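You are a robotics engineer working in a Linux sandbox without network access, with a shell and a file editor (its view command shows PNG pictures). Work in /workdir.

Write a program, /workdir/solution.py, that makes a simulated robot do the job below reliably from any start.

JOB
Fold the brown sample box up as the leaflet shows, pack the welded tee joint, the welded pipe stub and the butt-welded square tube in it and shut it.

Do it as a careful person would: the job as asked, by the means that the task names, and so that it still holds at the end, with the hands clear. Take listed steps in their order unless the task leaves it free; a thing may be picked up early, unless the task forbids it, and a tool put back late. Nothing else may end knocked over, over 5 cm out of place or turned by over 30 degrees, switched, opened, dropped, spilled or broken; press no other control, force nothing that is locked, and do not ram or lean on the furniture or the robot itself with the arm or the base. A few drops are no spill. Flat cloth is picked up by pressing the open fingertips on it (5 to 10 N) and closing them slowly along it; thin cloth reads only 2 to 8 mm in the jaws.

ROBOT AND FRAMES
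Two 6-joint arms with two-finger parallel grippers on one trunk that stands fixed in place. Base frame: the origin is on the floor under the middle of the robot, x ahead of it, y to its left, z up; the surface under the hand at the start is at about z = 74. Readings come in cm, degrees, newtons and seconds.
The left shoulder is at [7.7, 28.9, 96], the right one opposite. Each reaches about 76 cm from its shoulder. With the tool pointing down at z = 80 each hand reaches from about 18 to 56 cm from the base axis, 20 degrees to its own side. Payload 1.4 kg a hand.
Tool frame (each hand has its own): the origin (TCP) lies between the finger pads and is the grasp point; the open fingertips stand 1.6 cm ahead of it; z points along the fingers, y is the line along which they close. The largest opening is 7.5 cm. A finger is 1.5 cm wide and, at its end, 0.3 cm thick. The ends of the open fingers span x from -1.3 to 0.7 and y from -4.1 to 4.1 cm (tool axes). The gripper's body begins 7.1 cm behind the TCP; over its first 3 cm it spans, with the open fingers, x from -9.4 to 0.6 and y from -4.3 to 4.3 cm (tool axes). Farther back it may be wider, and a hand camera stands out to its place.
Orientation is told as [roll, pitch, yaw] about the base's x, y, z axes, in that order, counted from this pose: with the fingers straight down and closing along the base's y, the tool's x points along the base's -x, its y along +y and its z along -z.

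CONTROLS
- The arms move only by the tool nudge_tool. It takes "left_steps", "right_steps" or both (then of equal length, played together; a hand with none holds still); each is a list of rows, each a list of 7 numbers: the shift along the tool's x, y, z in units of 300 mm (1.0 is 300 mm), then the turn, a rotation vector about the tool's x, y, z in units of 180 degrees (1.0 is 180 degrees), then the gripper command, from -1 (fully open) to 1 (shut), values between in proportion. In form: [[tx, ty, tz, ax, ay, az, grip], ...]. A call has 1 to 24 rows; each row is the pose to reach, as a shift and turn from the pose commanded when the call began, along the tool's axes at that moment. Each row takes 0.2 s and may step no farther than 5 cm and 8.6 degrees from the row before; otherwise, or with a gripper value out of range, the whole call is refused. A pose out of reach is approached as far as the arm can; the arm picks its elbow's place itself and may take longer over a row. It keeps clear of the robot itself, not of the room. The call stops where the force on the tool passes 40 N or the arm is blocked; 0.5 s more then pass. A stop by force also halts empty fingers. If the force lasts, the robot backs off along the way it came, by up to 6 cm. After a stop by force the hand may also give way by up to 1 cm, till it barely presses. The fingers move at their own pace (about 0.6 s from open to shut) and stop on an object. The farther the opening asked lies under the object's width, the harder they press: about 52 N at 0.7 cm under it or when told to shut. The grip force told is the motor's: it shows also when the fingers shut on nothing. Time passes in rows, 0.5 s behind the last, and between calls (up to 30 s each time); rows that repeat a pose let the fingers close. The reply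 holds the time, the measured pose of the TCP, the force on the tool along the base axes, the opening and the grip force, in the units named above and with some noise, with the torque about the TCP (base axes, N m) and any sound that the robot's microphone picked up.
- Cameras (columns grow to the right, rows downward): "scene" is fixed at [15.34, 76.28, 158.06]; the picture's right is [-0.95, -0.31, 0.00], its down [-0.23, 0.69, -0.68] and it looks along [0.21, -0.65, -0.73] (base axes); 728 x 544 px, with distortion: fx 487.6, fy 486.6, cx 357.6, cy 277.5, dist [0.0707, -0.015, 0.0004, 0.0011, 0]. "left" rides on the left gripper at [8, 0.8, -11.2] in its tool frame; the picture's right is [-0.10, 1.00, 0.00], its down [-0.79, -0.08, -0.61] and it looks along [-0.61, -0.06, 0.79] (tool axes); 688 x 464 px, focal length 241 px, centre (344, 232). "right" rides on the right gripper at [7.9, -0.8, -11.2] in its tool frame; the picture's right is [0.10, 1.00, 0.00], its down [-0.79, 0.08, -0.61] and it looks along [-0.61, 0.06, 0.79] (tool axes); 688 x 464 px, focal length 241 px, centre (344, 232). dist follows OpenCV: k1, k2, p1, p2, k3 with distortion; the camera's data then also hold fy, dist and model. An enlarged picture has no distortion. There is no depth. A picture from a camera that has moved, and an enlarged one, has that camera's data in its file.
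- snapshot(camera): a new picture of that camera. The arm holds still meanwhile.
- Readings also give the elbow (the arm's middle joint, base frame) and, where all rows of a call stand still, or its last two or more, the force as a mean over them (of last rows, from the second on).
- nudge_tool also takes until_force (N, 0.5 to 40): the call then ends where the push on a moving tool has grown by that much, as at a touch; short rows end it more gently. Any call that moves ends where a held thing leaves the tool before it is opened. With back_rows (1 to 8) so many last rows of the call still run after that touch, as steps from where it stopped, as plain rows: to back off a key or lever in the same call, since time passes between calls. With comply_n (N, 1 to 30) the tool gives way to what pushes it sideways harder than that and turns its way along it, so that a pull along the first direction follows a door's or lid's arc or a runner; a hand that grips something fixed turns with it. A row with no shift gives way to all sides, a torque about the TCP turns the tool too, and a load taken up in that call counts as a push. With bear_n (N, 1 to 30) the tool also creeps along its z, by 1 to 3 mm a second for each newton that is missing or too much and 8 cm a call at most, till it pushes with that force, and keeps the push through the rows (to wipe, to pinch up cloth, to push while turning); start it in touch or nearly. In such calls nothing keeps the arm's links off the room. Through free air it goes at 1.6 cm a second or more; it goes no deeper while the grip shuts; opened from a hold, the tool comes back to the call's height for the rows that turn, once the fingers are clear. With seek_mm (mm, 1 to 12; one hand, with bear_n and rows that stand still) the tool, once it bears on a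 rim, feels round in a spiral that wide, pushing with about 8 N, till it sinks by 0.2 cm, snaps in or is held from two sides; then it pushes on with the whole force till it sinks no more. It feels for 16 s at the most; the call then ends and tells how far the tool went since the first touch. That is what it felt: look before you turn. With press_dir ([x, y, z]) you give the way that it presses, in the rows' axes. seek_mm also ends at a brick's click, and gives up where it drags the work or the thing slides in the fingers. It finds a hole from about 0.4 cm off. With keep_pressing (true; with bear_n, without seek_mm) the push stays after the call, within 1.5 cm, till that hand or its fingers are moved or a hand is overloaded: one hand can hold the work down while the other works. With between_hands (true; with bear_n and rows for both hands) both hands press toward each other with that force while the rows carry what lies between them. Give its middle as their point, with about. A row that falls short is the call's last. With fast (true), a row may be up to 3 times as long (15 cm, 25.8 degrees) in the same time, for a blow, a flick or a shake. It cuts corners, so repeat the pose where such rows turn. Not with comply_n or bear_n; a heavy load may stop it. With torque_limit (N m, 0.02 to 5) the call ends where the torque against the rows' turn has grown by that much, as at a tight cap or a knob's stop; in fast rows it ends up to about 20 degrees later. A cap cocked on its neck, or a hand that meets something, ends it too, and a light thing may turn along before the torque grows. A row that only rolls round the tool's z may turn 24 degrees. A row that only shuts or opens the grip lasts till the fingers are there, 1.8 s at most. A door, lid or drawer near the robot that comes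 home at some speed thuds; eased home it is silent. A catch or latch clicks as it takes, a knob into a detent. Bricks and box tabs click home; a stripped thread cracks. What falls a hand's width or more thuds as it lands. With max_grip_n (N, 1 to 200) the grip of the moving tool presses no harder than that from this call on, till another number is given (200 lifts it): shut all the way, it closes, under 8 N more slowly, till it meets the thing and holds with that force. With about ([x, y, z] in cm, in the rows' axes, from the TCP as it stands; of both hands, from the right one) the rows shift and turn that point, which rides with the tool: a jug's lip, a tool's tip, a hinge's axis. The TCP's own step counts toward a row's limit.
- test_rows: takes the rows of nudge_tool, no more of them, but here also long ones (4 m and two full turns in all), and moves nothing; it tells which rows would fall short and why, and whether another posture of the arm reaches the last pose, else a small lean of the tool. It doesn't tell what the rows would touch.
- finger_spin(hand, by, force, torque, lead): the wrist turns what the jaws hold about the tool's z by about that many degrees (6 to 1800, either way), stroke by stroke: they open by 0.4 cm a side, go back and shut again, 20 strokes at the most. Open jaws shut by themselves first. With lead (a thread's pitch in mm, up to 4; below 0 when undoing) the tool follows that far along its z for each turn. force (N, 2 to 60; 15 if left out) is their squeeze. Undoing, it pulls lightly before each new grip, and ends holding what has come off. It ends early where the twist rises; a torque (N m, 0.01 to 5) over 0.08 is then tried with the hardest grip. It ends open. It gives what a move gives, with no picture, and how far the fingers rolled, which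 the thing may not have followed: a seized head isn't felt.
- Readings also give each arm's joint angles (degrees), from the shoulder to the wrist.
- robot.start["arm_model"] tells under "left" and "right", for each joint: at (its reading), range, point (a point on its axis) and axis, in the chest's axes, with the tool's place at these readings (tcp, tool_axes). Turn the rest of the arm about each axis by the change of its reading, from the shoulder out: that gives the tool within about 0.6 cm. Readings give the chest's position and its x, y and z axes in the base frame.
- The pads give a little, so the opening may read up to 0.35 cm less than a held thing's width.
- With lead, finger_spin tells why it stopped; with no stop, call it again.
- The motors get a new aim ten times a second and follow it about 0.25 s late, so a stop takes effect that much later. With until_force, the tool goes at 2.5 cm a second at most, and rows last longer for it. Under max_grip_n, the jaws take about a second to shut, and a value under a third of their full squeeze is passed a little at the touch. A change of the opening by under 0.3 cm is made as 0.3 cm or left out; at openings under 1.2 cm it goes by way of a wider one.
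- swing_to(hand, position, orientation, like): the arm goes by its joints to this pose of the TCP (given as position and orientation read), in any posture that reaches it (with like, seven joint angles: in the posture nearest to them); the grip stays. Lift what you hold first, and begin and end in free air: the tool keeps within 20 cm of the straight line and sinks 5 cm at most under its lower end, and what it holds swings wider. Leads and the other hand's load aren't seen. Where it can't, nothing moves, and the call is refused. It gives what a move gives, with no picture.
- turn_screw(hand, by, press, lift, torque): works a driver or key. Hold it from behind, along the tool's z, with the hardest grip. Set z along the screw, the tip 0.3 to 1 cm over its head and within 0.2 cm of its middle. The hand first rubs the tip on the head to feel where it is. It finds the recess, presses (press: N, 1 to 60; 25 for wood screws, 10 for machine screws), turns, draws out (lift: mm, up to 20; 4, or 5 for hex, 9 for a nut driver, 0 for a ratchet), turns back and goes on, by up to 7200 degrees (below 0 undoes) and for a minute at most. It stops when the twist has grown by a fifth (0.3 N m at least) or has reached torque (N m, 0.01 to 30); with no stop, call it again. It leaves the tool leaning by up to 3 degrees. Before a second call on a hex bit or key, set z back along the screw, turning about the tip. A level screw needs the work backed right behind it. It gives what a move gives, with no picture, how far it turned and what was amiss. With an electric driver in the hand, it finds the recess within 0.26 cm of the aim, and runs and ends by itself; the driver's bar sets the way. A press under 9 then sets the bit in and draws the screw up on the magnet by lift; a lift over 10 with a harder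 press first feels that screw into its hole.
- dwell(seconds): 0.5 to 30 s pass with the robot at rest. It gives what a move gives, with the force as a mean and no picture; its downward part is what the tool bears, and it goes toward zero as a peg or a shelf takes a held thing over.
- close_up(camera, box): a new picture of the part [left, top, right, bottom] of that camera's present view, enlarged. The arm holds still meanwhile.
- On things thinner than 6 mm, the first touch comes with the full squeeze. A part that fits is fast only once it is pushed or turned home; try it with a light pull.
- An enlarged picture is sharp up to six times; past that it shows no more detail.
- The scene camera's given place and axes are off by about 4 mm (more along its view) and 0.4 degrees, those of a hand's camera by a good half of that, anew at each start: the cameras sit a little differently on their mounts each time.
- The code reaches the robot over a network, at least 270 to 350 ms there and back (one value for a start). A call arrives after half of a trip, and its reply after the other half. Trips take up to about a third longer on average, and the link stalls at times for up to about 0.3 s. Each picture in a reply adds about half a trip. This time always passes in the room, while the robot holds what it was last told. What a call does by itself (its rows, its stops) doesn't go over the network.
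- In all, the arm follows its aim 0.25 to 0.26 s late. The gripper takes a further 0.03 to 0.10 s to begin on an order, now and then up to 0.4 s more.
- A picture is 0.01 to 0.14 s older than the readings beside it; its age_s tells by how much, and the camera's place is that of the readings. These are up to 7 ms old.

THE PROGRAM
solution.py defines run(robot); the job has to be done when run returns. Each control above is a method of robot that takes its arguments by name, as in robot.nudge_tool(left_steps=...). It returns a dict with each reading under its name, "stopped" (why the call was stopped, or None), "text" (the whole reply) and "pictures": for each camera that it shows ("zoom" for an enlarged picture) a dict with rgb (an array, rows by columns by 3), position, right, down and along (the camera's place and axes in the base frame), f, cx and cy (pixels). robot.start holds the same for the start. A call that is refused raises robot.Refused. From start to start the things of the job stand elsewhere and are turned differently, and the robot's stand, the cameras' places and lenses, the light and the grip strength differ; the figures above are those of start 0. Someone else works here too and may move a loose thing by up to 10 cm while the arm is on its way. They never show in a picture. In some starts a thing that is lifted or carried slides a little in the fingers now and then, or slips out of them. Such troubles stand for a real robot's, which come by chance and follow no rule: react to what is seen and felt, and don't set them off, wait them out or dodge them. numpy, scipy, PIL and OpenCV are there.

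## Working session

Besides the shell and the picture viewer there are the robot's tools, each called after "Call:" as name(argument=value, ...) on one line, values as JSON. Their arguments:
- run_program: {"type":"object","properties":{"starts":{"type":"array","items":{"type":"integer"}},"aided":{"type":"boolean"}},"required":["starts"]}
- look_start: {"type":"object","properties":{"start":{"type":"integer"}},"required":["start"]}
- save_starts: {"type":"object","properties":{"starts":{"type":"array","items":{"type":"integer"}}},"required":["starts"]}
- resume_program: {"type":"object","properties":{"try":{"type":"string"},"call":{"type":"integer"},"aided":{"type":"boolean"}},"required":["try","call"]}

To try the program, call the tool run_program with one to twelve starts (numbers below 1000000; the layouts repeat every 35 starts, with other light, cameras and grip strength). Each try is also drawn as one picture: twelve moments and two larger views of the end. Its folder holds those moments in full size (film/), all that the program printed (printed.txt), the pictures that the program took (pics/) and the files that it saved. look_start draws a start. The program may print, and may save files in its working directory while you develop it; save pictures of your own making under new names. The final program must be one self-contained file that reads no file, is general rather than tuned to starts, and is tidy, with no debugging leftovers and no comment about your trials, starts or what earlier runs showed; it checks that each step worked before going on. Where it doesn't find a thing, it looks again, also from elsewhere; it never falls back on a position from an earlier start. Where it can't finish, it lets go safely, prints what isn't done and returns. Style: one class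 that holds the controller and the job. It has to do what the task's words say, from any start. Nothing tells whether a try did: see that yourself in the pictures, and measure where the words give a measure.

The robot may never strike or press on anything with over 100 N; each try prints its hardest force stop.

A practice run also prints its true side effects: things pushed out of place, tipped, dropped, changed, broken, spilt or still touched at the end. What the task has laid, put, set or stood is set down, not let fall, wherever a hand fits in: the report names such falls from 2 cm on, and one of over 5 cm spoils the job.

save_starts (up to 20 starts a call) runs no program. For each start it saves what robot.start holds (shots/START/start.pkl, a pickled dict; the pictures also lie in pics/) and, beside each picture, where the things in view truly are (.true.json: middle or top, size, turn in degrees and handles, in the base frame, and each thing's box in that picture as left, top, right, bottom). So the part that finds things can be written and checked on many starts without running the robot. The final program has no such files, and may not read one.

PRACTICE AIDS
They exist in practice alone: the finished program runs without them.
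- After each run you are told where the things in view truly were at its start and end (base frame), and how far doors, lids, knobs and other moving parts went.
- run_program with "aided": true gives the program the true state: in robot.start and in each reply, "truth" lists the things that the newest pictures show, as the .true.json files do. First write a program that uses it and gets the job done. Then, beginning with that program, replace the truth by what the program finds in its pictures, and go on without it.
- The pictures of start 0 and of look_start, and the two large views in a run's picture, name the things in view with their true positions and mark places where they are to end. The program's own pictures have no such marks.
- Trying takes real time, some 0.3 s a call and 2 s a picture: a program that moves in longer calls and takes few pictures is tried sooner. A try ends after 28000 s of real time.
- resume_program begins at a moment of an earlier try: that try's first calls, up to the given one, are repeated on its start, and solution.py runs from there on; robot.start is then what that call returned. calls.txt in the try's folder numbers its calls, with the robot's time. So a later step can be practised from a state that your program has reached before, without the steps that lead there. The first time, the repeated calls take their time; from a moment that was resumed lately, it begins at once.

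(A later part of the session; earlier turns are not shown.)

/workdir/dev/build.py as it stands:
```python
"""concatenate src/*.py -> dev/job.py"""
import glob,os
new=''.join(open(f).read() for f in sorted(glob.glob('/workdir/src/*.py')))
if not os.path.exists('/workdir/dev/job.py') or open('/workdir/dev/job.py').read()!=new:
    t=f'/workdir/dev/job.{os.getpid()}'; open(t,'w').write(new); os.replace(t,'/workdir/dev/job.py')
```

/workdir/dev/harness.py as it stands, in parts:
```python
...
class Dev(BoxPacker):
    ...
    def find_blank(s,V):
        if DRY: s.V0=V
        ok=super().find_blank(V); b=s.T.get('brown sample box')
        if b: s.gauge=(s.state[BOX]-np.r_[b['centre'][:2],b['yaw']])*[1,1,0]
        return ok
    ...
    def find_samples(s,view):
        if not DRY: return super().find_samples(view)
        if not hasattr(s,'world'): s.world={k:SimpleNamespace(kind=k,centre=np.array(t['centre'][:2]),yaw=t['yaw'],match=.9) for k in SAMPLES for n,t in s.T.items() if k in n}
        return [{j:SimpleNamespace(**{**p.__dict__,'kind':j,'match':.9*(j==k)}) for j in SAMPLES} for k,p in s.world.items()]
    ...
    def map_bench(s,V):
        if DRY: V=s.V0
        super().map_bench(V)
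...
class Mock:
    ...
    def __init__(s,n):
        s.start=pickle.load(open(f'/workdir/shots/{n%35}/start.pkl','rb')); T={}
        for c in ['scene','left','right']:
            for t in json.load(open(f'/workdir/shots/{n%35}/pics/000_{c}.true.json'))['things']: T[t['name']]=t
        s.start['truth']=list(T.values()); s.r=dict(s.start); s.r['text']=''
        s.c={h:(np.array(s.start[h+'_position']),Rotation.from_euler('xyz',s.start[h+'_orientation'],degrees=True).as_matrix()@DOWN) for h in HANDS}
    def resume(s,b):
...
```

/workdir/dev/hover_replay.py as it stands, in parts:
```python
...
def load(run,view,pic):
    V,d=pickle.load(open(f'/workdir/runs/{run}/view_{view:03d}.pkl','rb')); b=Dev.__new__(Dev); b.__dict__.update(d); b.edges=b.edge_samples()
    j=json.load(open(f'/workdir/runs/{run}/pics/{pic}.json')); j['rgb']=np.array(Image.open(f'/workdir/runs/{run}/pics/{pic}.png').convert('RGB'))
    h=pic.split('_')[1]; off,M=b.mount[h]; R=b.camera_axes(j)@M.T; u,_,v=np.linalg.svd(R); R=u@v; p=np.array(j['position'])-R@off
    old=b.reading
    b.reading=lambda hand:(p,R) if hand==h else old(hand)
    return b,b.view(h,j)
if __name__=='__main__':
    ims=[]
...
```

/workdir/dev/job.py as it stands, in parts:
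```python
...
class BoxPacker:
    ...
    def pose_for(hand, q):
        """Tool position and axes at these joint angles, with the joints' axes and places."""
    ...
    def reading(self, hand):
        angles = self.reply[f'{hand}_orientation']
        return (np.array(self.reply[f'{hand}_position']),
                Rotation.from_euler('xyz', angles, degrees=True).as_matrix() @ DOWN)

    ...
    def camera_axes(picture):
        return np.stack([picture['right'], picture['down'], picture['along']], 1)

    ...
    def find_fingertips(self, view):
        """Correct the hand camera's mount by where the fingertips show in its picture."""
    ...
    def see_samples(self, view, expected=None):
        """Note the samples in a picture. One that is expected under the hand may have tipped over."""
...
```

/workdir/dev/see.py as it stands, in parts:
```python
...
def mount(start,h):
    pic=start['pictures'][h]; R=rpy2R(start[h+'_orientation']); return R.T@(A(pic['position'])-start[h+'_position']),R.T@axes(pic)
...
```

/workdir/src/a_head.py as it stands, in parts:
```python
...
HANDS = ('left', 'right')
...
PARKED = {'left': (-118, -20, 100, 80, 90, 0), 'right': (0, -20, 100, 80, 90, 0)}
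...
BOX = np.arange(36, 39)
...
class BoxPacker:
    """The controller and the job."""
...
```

View /workdir/runs/108_start114/film.png

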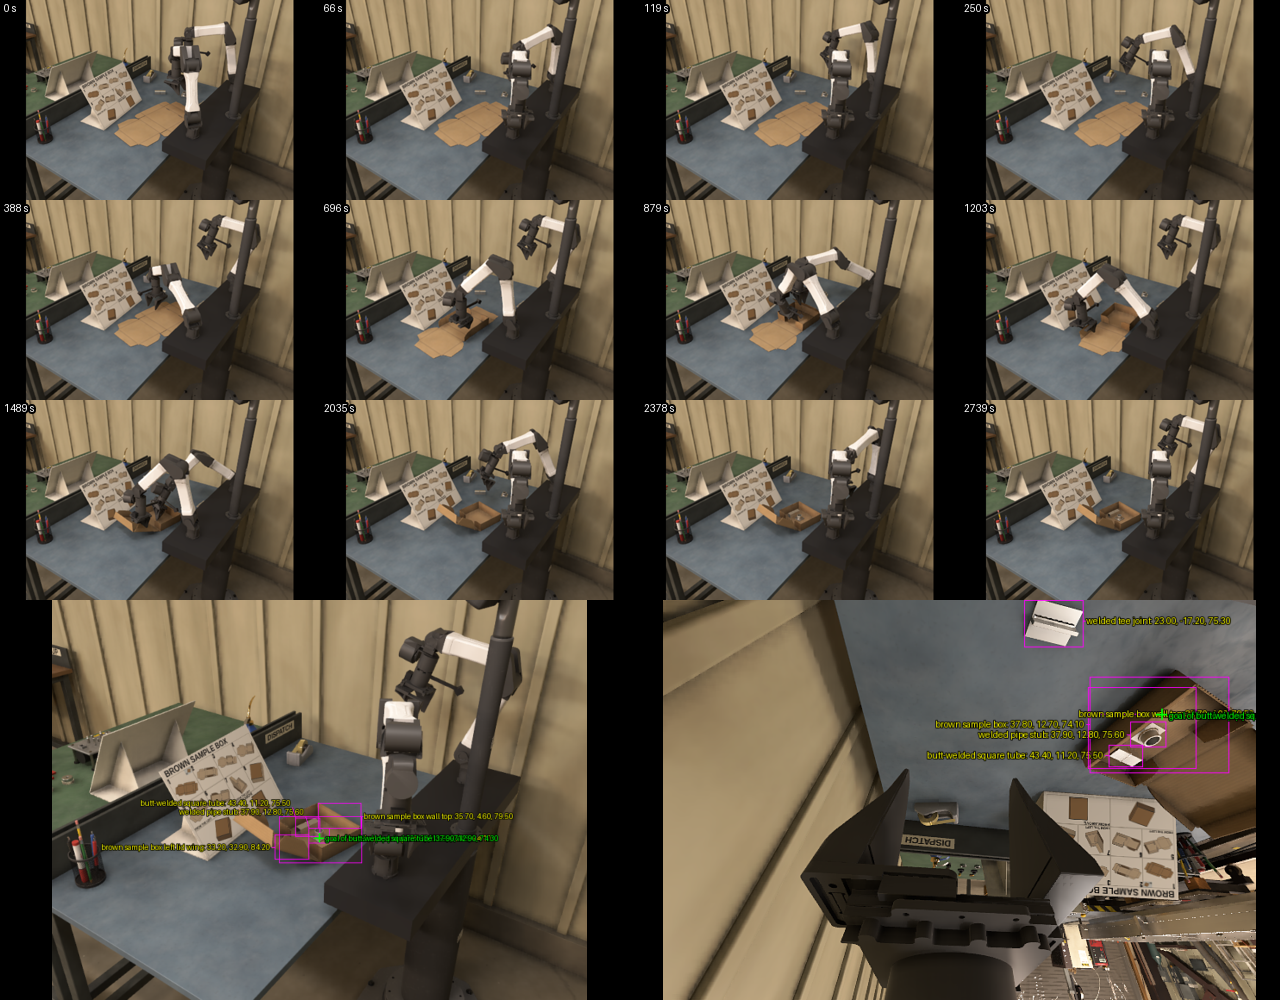

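View /workdir/runs/108_start116/film.png

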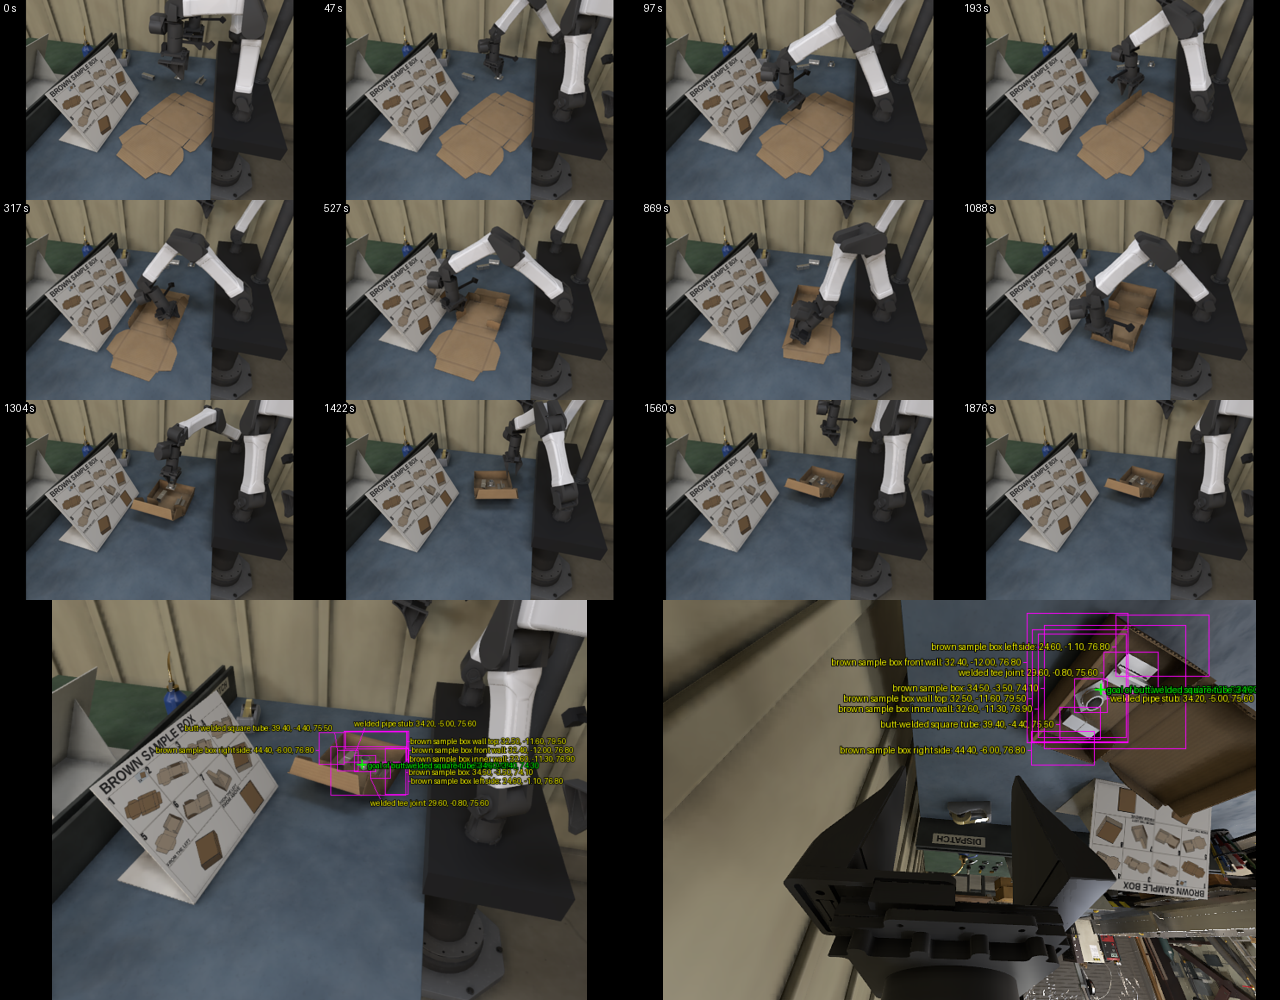

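Call:
save_starts(starts=[114,116])

```text
shots/114: start.pkl, pics/000_scene.true.json, pics/000_right.true.json, pics/000_left.true.json
shots/116: start.pkl, pics/000_scene.true.json, pics/000_right.true.json, pics/000_left.true.json
```

```bash
cd /workdir; cat > dev/sheet.py <<'EOF'
import cv2,numpy as np,sys,glob
run,out=sys.argv[1:3]; a=[]
for n in sys.argv[3:]:
    f=glob.glob(f'/workdir/runs/{run}/pics/{int(n):03d}_*.png')[-1]; x=cv2.resize(cv2.imread(f),(480,324),interpolation=cv2.INTER_AREA); cv2.putText(x,f.split('/')[-1][:-4],(4,18),0,.6,(0,255,255),2); a.append(x)
while len(a)%4: a.append(a[0]*0)
cv2.imwrite(out,np.vstack([np.hstack(a[i:i+4]) for i in range(0,len(a),4)]))
EOF
python3 dev/sheet.py 108_start114 /tmp/a.png 0 6 8 9 12 14 17 19 22 24 27 29
ls runs/108_start116/pics/*.png | xargs -n1 basename | sort -n | awk -F_ '$1>550 && $1<700' | tr '\n' ' '; sed -n 498,600p runs/108_start116/calls.txt | awk '{printf "%s:%s:%s ",$1,$2,substr($4,1,4)}'
python3 dev/sheet.py 108_start116 /tmp/b.png 551 555 561 562 569 573 579 580 581 588 591 598 599 600 607 608; sed -n 100,149p src/d_find.py
```

```text
551_zoom.png 552_left.png 555_right.png 561_zoom.png 562_right.png 569_right.png 573_right.png 579_zoom.png 580_right.png 581_scene.png 588_right.png 591_right.png 598_zoom.png 599_right.png 600_scene.png 607_right.png 611_zoom.png 612_left.png 620_zoom.png 621_left.png 622_scene.png 626_right.png 628_right.png 634_zoom.png 635_right.png 636_scene.png 643_right.png 647_zoom.png 648_left.png 649_scene.png 656_zoom.png 657_left.png 658_scene.png 662_right.png 664_right.png 670_zoom.png 671_right.png 672_scene.png 679_right.png 681_zoom.png 682_right.png 683_scene.png 690_zoom.png 691_right.png 692_scene.png 694_right.png 698_zoom.png 699_right.png 498:1212.5:snap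 499:1220.4:nudg 500:1223.8:nudg 501:1224.1:snap 502:1226.0:nudg 503:1227.2:nudg 504:1228.8:nudg 505:1230.6:nudg 506:1234.0:nudg 507:1234.3:clos 508:1234.7:snap 509:1237.0:nudg 510:1238.2:nudg 511:1240.2:nudg 512:1241.8:nudg 513:1243.5:nudg 514:1244.9:nudg 515:1245.2:snap 516:1250.8:nudg 517:1252.1:dwel 518:1253.3:nudg 519:1253.6:snap 520:1255.5:nudg 521:1256.6:nudg 522:1258.2:nudg 523:1260.2:nudg 524:1264.0:nudg 525:1264.3:clos 526:1264.8:snap 527:1265.5:snap 528:1267.9:nudg 529:1269.2:nudg 530:1271.1:nudg 531:1272.5:nudg 532:1275.0:nudg 533:1276.4:nudg 534:1276.7:snap 535:1282.9:nudg 536:1286.3:nudg 537:1286.6:snap 538:1288.5:nudg 539:1289.7:nudg 540:1291.3:nudg 541:1293.1:nudg 542:1298.7:nudg 543:1302.5:nudg 544:1302.8:clos 545:1303.3:snap 546:1304.0:snap 547:1306.6:nudg 548:1307.8:nudg 549:1309.6:nudg 550:1311.0:nudg 551:1312.6:nudg 552:1314.1:nudg 553:1314.4:snap 554:1320.0:nudg 555:1325.7:nudg 556:1329.3:nudg 557:1329.5:clos 558:1330.0:snap 559:1332.9:nudg 560:1336.6:nudg 561:1339.6:nudg 562:1340.8:nudg 563:1342.0:nudg 564:1343.6:nudg 565:1345.0:nudg 566:1345.3:clos 567:1345.7:snap 568:1346.5:snap 569:1353.1:nudg 570:1356.7:nudg 571:1361.9:nudg 572:1362.2:snap 573:1366.5:nudg 574:1366.8:snap 575:1369.5:nudg 576:1370.6:nudg 577:1372.2:nudg 578:1374.2:nudg 579:1378.6:nudg 580:1378.9:clos 581:1379.4:snap 582:1380.2:snap 583:1382.7:nudg 584:1383.9:nudg 585:1385.7:nudg 586:1387.1:nudg 587:1388.7:nudg 588:1390.1:nudg 589:1390.3:snap 590:1395.6:nudg 591:1401.2:nudg 592:1404.4:nudg 593:1404.7:clos 594:1405.2:snap 595:1405.9:snap 596:1408.7:nudg 597:1412.5:nudg 598:1415.5:nudg 599:1416.9:nudg 600:1418.6:nudg         scores = gaussian_filter(scores, .7) - 1.5 * (((grid - expected) / spread) ** 2).sum(-1)
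        return grid[np.unravel_index(scores.argmax(), scores.shape)], scores.max()

    def track(self, views):
        """Bring the model up to date: first the box's place, then each crease that has moved."""
        spread = {name: np.sqrt(self.covariance[i, i]) for name, i in CREASE.items()}
        doubtful = [name for name in CREASE if spread[name] > 3.5]

        def carried(names):
            return self.carried_by[self.edges[:, 0].astype(int)][:, np.isin(NAMES[1:], names)].any(1)

        renewed = carried(doubtful)
        matches = [self.absorb(view, self.edges[~renewed]) for view in views]
        cams = [self.camera(view) for view in views]
        for name in CREASE:
            group = {other: spread[other] for other in doubtful if name in (other, PANELS[other][0])}
            group = group if name in group and len(group) < 3 else {name: spread[name]} if name in group else {}
            doubtful = [other for other in doubtful if other not in group]
            own = carried([name]) & ~carried(doubtful)
            suspect = (self.angle(name) > 10 and .05 < spread[name] <= 3.5 and sum(matches) > 50
                       and self.support(cams, self.state, self.edges[own]) < 0)
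            if group or suspect:
                angles, shown = self.scan(cams, group or {name: 12}, self.edges[own])
                if group or shown > 5:
                    self.expect([CREASE[other] for other in group or [name]], 3, angles)
                    renewed |= own
        return [count + self.absorb(view, self.edges[renewed]) for count, view in zip(matches, views)]

    def look(self, hand):
        """See where the box and its flaps are, and where the hand is beside them."""
        self.covariance[ARM[hand][:9], ARM[hand][:9]] += np.square([.05] * 3 + [.2] * 3 + [.08] * 3)
        views = [self.close_up(self.corners()), self.snapshot(hand)]
        before = self.state.copy(), self.covariance.copy()
        if sum(self.track(views)) < 50:
            self.state, self.covariance = (part.copy() for part in before)
            views = [self.snapshot('scene'), views[1]]
            self.search(views, 45)
            if sum(self.track(views)) < 50:
                self.state, self.covariance = before
                raise Trouble('the box is not seen')


    def approach(self, hand, goal, width=None, floor=6):
        """Travel to a command near the box and look again before touching it."""
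        self.travel(hand, goal, width, floor)
        before = self.state[BOX]
        self.look(hand)
        if np.linalg.norm((self.state[BOX] - before) * [1, 1, .3]) > 3:
            raise Trouble('the box is not where it was')
Traceback (most recent call last):
  File "/workdir/dev/sheet.py", line 4, in <module>
    f=glob.glob(f'/workdir/runs/{run}/pics/{int(n):03d}_*.png')[-1]; x=cv2.resize(cv2.imread(f),(480,324),interpolation=cv2.INTER_AREA); cv2.putText(x,f.split('/')[-1][:-4],(4,18),0,.6,(0,255,255),2); a.append(x)
      ~~~~~~~~~~~~~~~~~~~~~~~~~~~~~~~~~~~~~~~~~~~~~~~~~~~~~~~~~^^^^
IndexError: list index out of range
```

View /tmp/a.png

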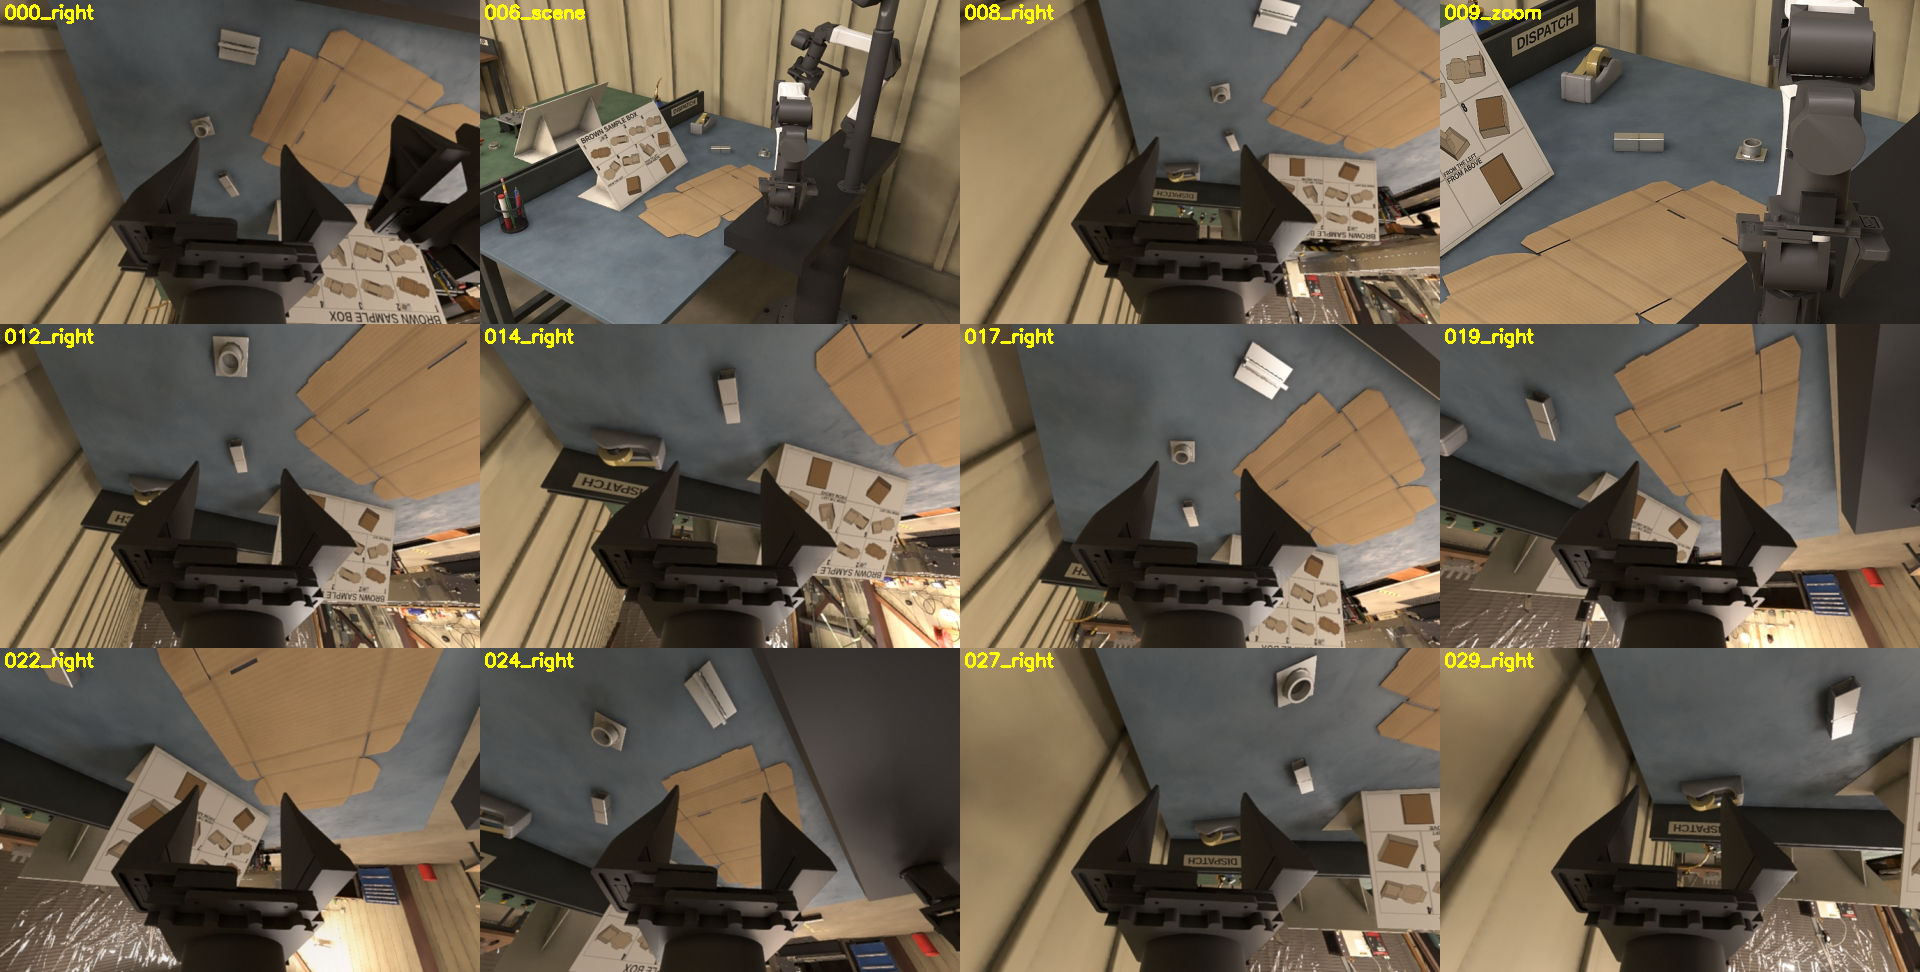

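```bash
cd /workdir; cat > dev/start_replay.py <<'EOF'
import sys,glob; sys.path.insert(0,'/workdir/dev')
from harness import *
from PIL import Image
from types import SimpleNamespace
def pic(run,n):
    f=glob.glob(f'/workdir/runs/{run}/pics/{n:03d}_*.png')[-1]; j=json.load(open(f[:-3]+'json')); j['rgb']=np.array(Image.open(f).convert('RGB')); return f.split('_')[-1][:-4],j
def put(b,h,j):
    off,M=b.mount[h]; R=b.camera_axes(j)@M.T; u,_,v=np.linalg.svd(R); R=u@v; b.poses_[h]=(np.array(j['position'])-R@off,R)
def view(b,run,n):
    h,j=pic(run,n)
    if h in HANDS: put(b,h,j)
    return b.view(h if h in HANDS else 'scene',j)
def begin(run):
    st=pickle.load(open(f"/workdir/shots/{run.split('start')[1]}/start.pkl",'rb'))
    b=BoxPacker(SimpleNamespace(start=st)); b.poses_={h:b.reading(h) for h in HANDS}; b.reading=lambda h:b.poses_[h]; b.note=lambda *a:None
    V=[b.view(n,st['pictures'][n]) for n in('scene',*HANDS)]
    for v in V[1:]: b.find_fingertips(v)
    print('found',b.find_blank(V))
    for h in HANDS: b.poses_[h]=b.pose_for(h,PARKED[h])[:2]
    b.map_bench([view(b,run,n) for n in(6,7,8)]); print('box',b.state[BOX],'edge',b.bench_edge,b.bench_end)
    return b
def show(b,v): return [{k[:3]:(np.round(f.centre,1).tolist(),round(float(f.match),2)) for k,f in fits.items() if f.match>max(x.match for x in fits.values())-.05} for fits in b.find_samples(v)]
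if __name__=='__main__':
    run=sys.argv[1]; b=begin(run)
    for n in map(int,sys.argv[2:]):
        v=view(b,run,n); print(n,show(b,v)); b.see_samples(v); print('    ',{k:p.centre.round(1).tolist() for k,p in b.parts.items()})
EOF
python3 dev/start_replay.py 108_start114 9 12 14 17 19 22 24 27 29 2>&1 | cut -c1-260
python3 dev/sheet.py 108_start116 /tmp/b.png 551 555 561 562 569 573 579 580 581 588 591 598 599 600 607 611
```

```text
found True
box [ 35.44   9.04 -13.87] edge 24 -50.0
9 [{'squ': ([76.1, -35.4], 0.62)}, {'squ': ([77.1, -28.2], 0.64)}, {'squ': ([55.9, -15.9], 0.9)}, {'pip': ([39.3, -23.7], 0.9)}]
     {'pipe stub': [39.3, -23.7], 'square tube': [55.9, -15.9]}
12 [{'pip': ([39.5, -23.5], 0.92)}, {'squ': ([56.9, -15.1], 0.87)}]
     {'square tube': [56.9, -15.1], 'pipe stub': [39.5, -23.5]}
14 [{'squ': ([56.4, -15.3], 0.91)}, {'squ': ([56.4, 31.5], 0.46)}]
     {'pipe stub': [39.5, -23.5], 'square tube': [56.4, -15.3]}
17 [{'pip': ([39.6, -23.7], 0.9)}, {'squ': ([57.2, -15.2], 0.84)}]
     {'square tube': [57.2, -15.2], 'pipe stub': [39.6, -23.7]}
19 [{'squ': ([55.9, -15.5], 0.89)}, {'squ': ([27.7, 25.3], 0.39)}]
     {'pipe stub': [39.6, -23.7], 'square tube': [55.9, -15.5]}
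22 []
     {'pipe stub': [39.6, -23.7], 'square tube': [55.9, -15.5]}
24 [{'pip': ([39.5, -23.7], 0.93)}, {'squ': ([56.3, -15.6], 0.84)}]
     {'square tube': [56.3, -15.6], 'pipe stub': [39.5, -23.7]}
27 [{'pip': ([39.8, -24.0], 0.86)}, {'squ': ([57.5, -15.2], 0.78)}]
     {'square tube': [57.5, -15.2], 'pipe stub': [39.8, -24.0]}
29 [{'squ': ([57.3, -15.1], 0.83)}, {'tee': ([78.0, 3.7], 0.76), 'squ': ([77.0, 2.5], 0.76)}, {'tee': ([73.4, 1.6], 0.75), 'pip': ([72.4, 0.8], 0.72), 'squ': ([69.8, 1.4], 0.71)}]
     {'pipe stub': [39.8, -24.0], 'tee joint': [78.0, 3.7], 'square tube': [57.3, -15.1]}
```

View /tmp/b.png

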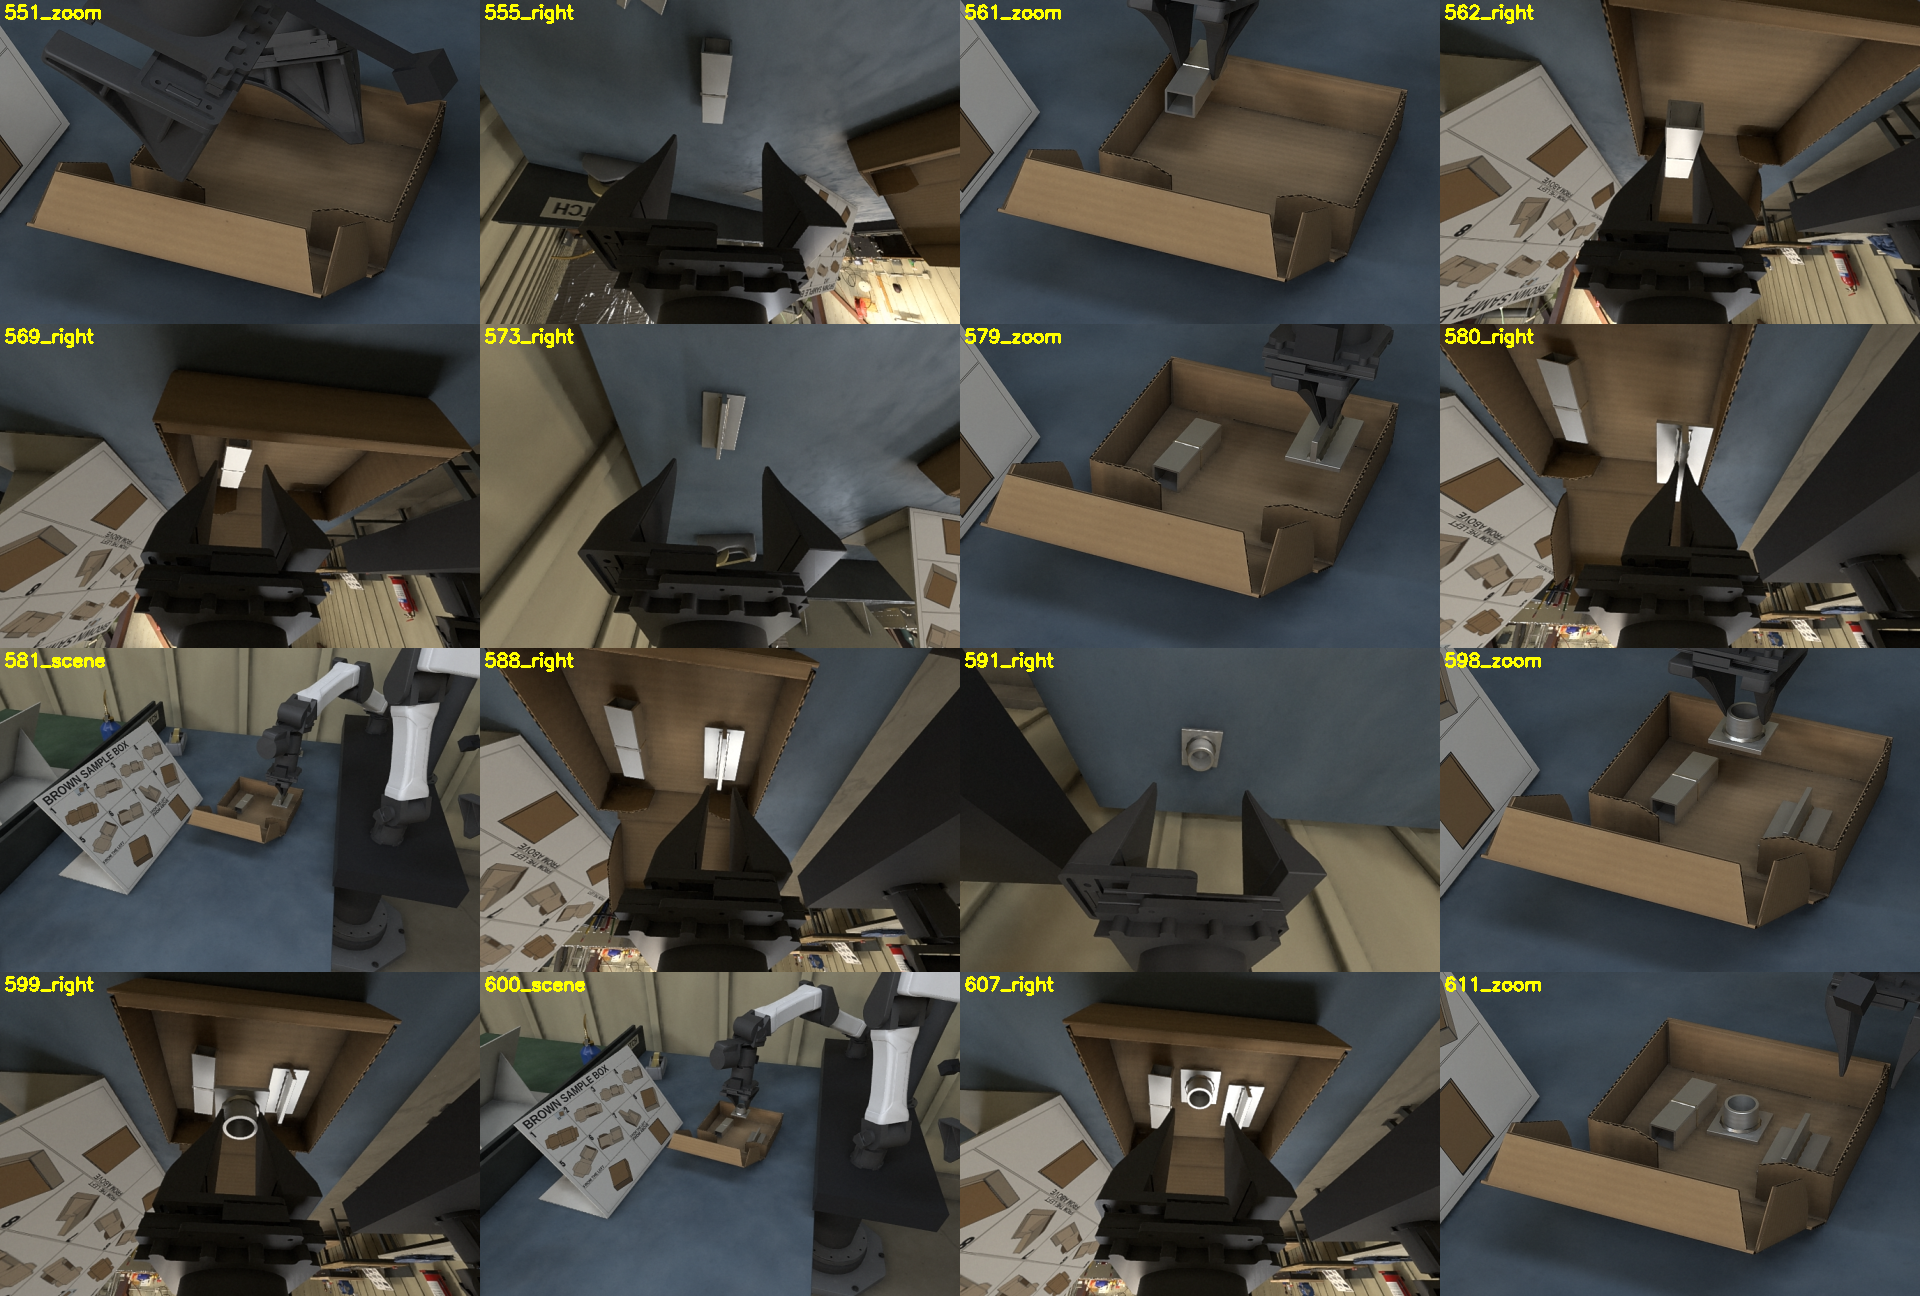

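```bash
cd /workdir; python3 dev/sheet.py 108_start116 /tmp/b.png 620 622 626 628 634 635 643 647 656 662 664 670 671 679 690 694
```

```text
(no output)
```

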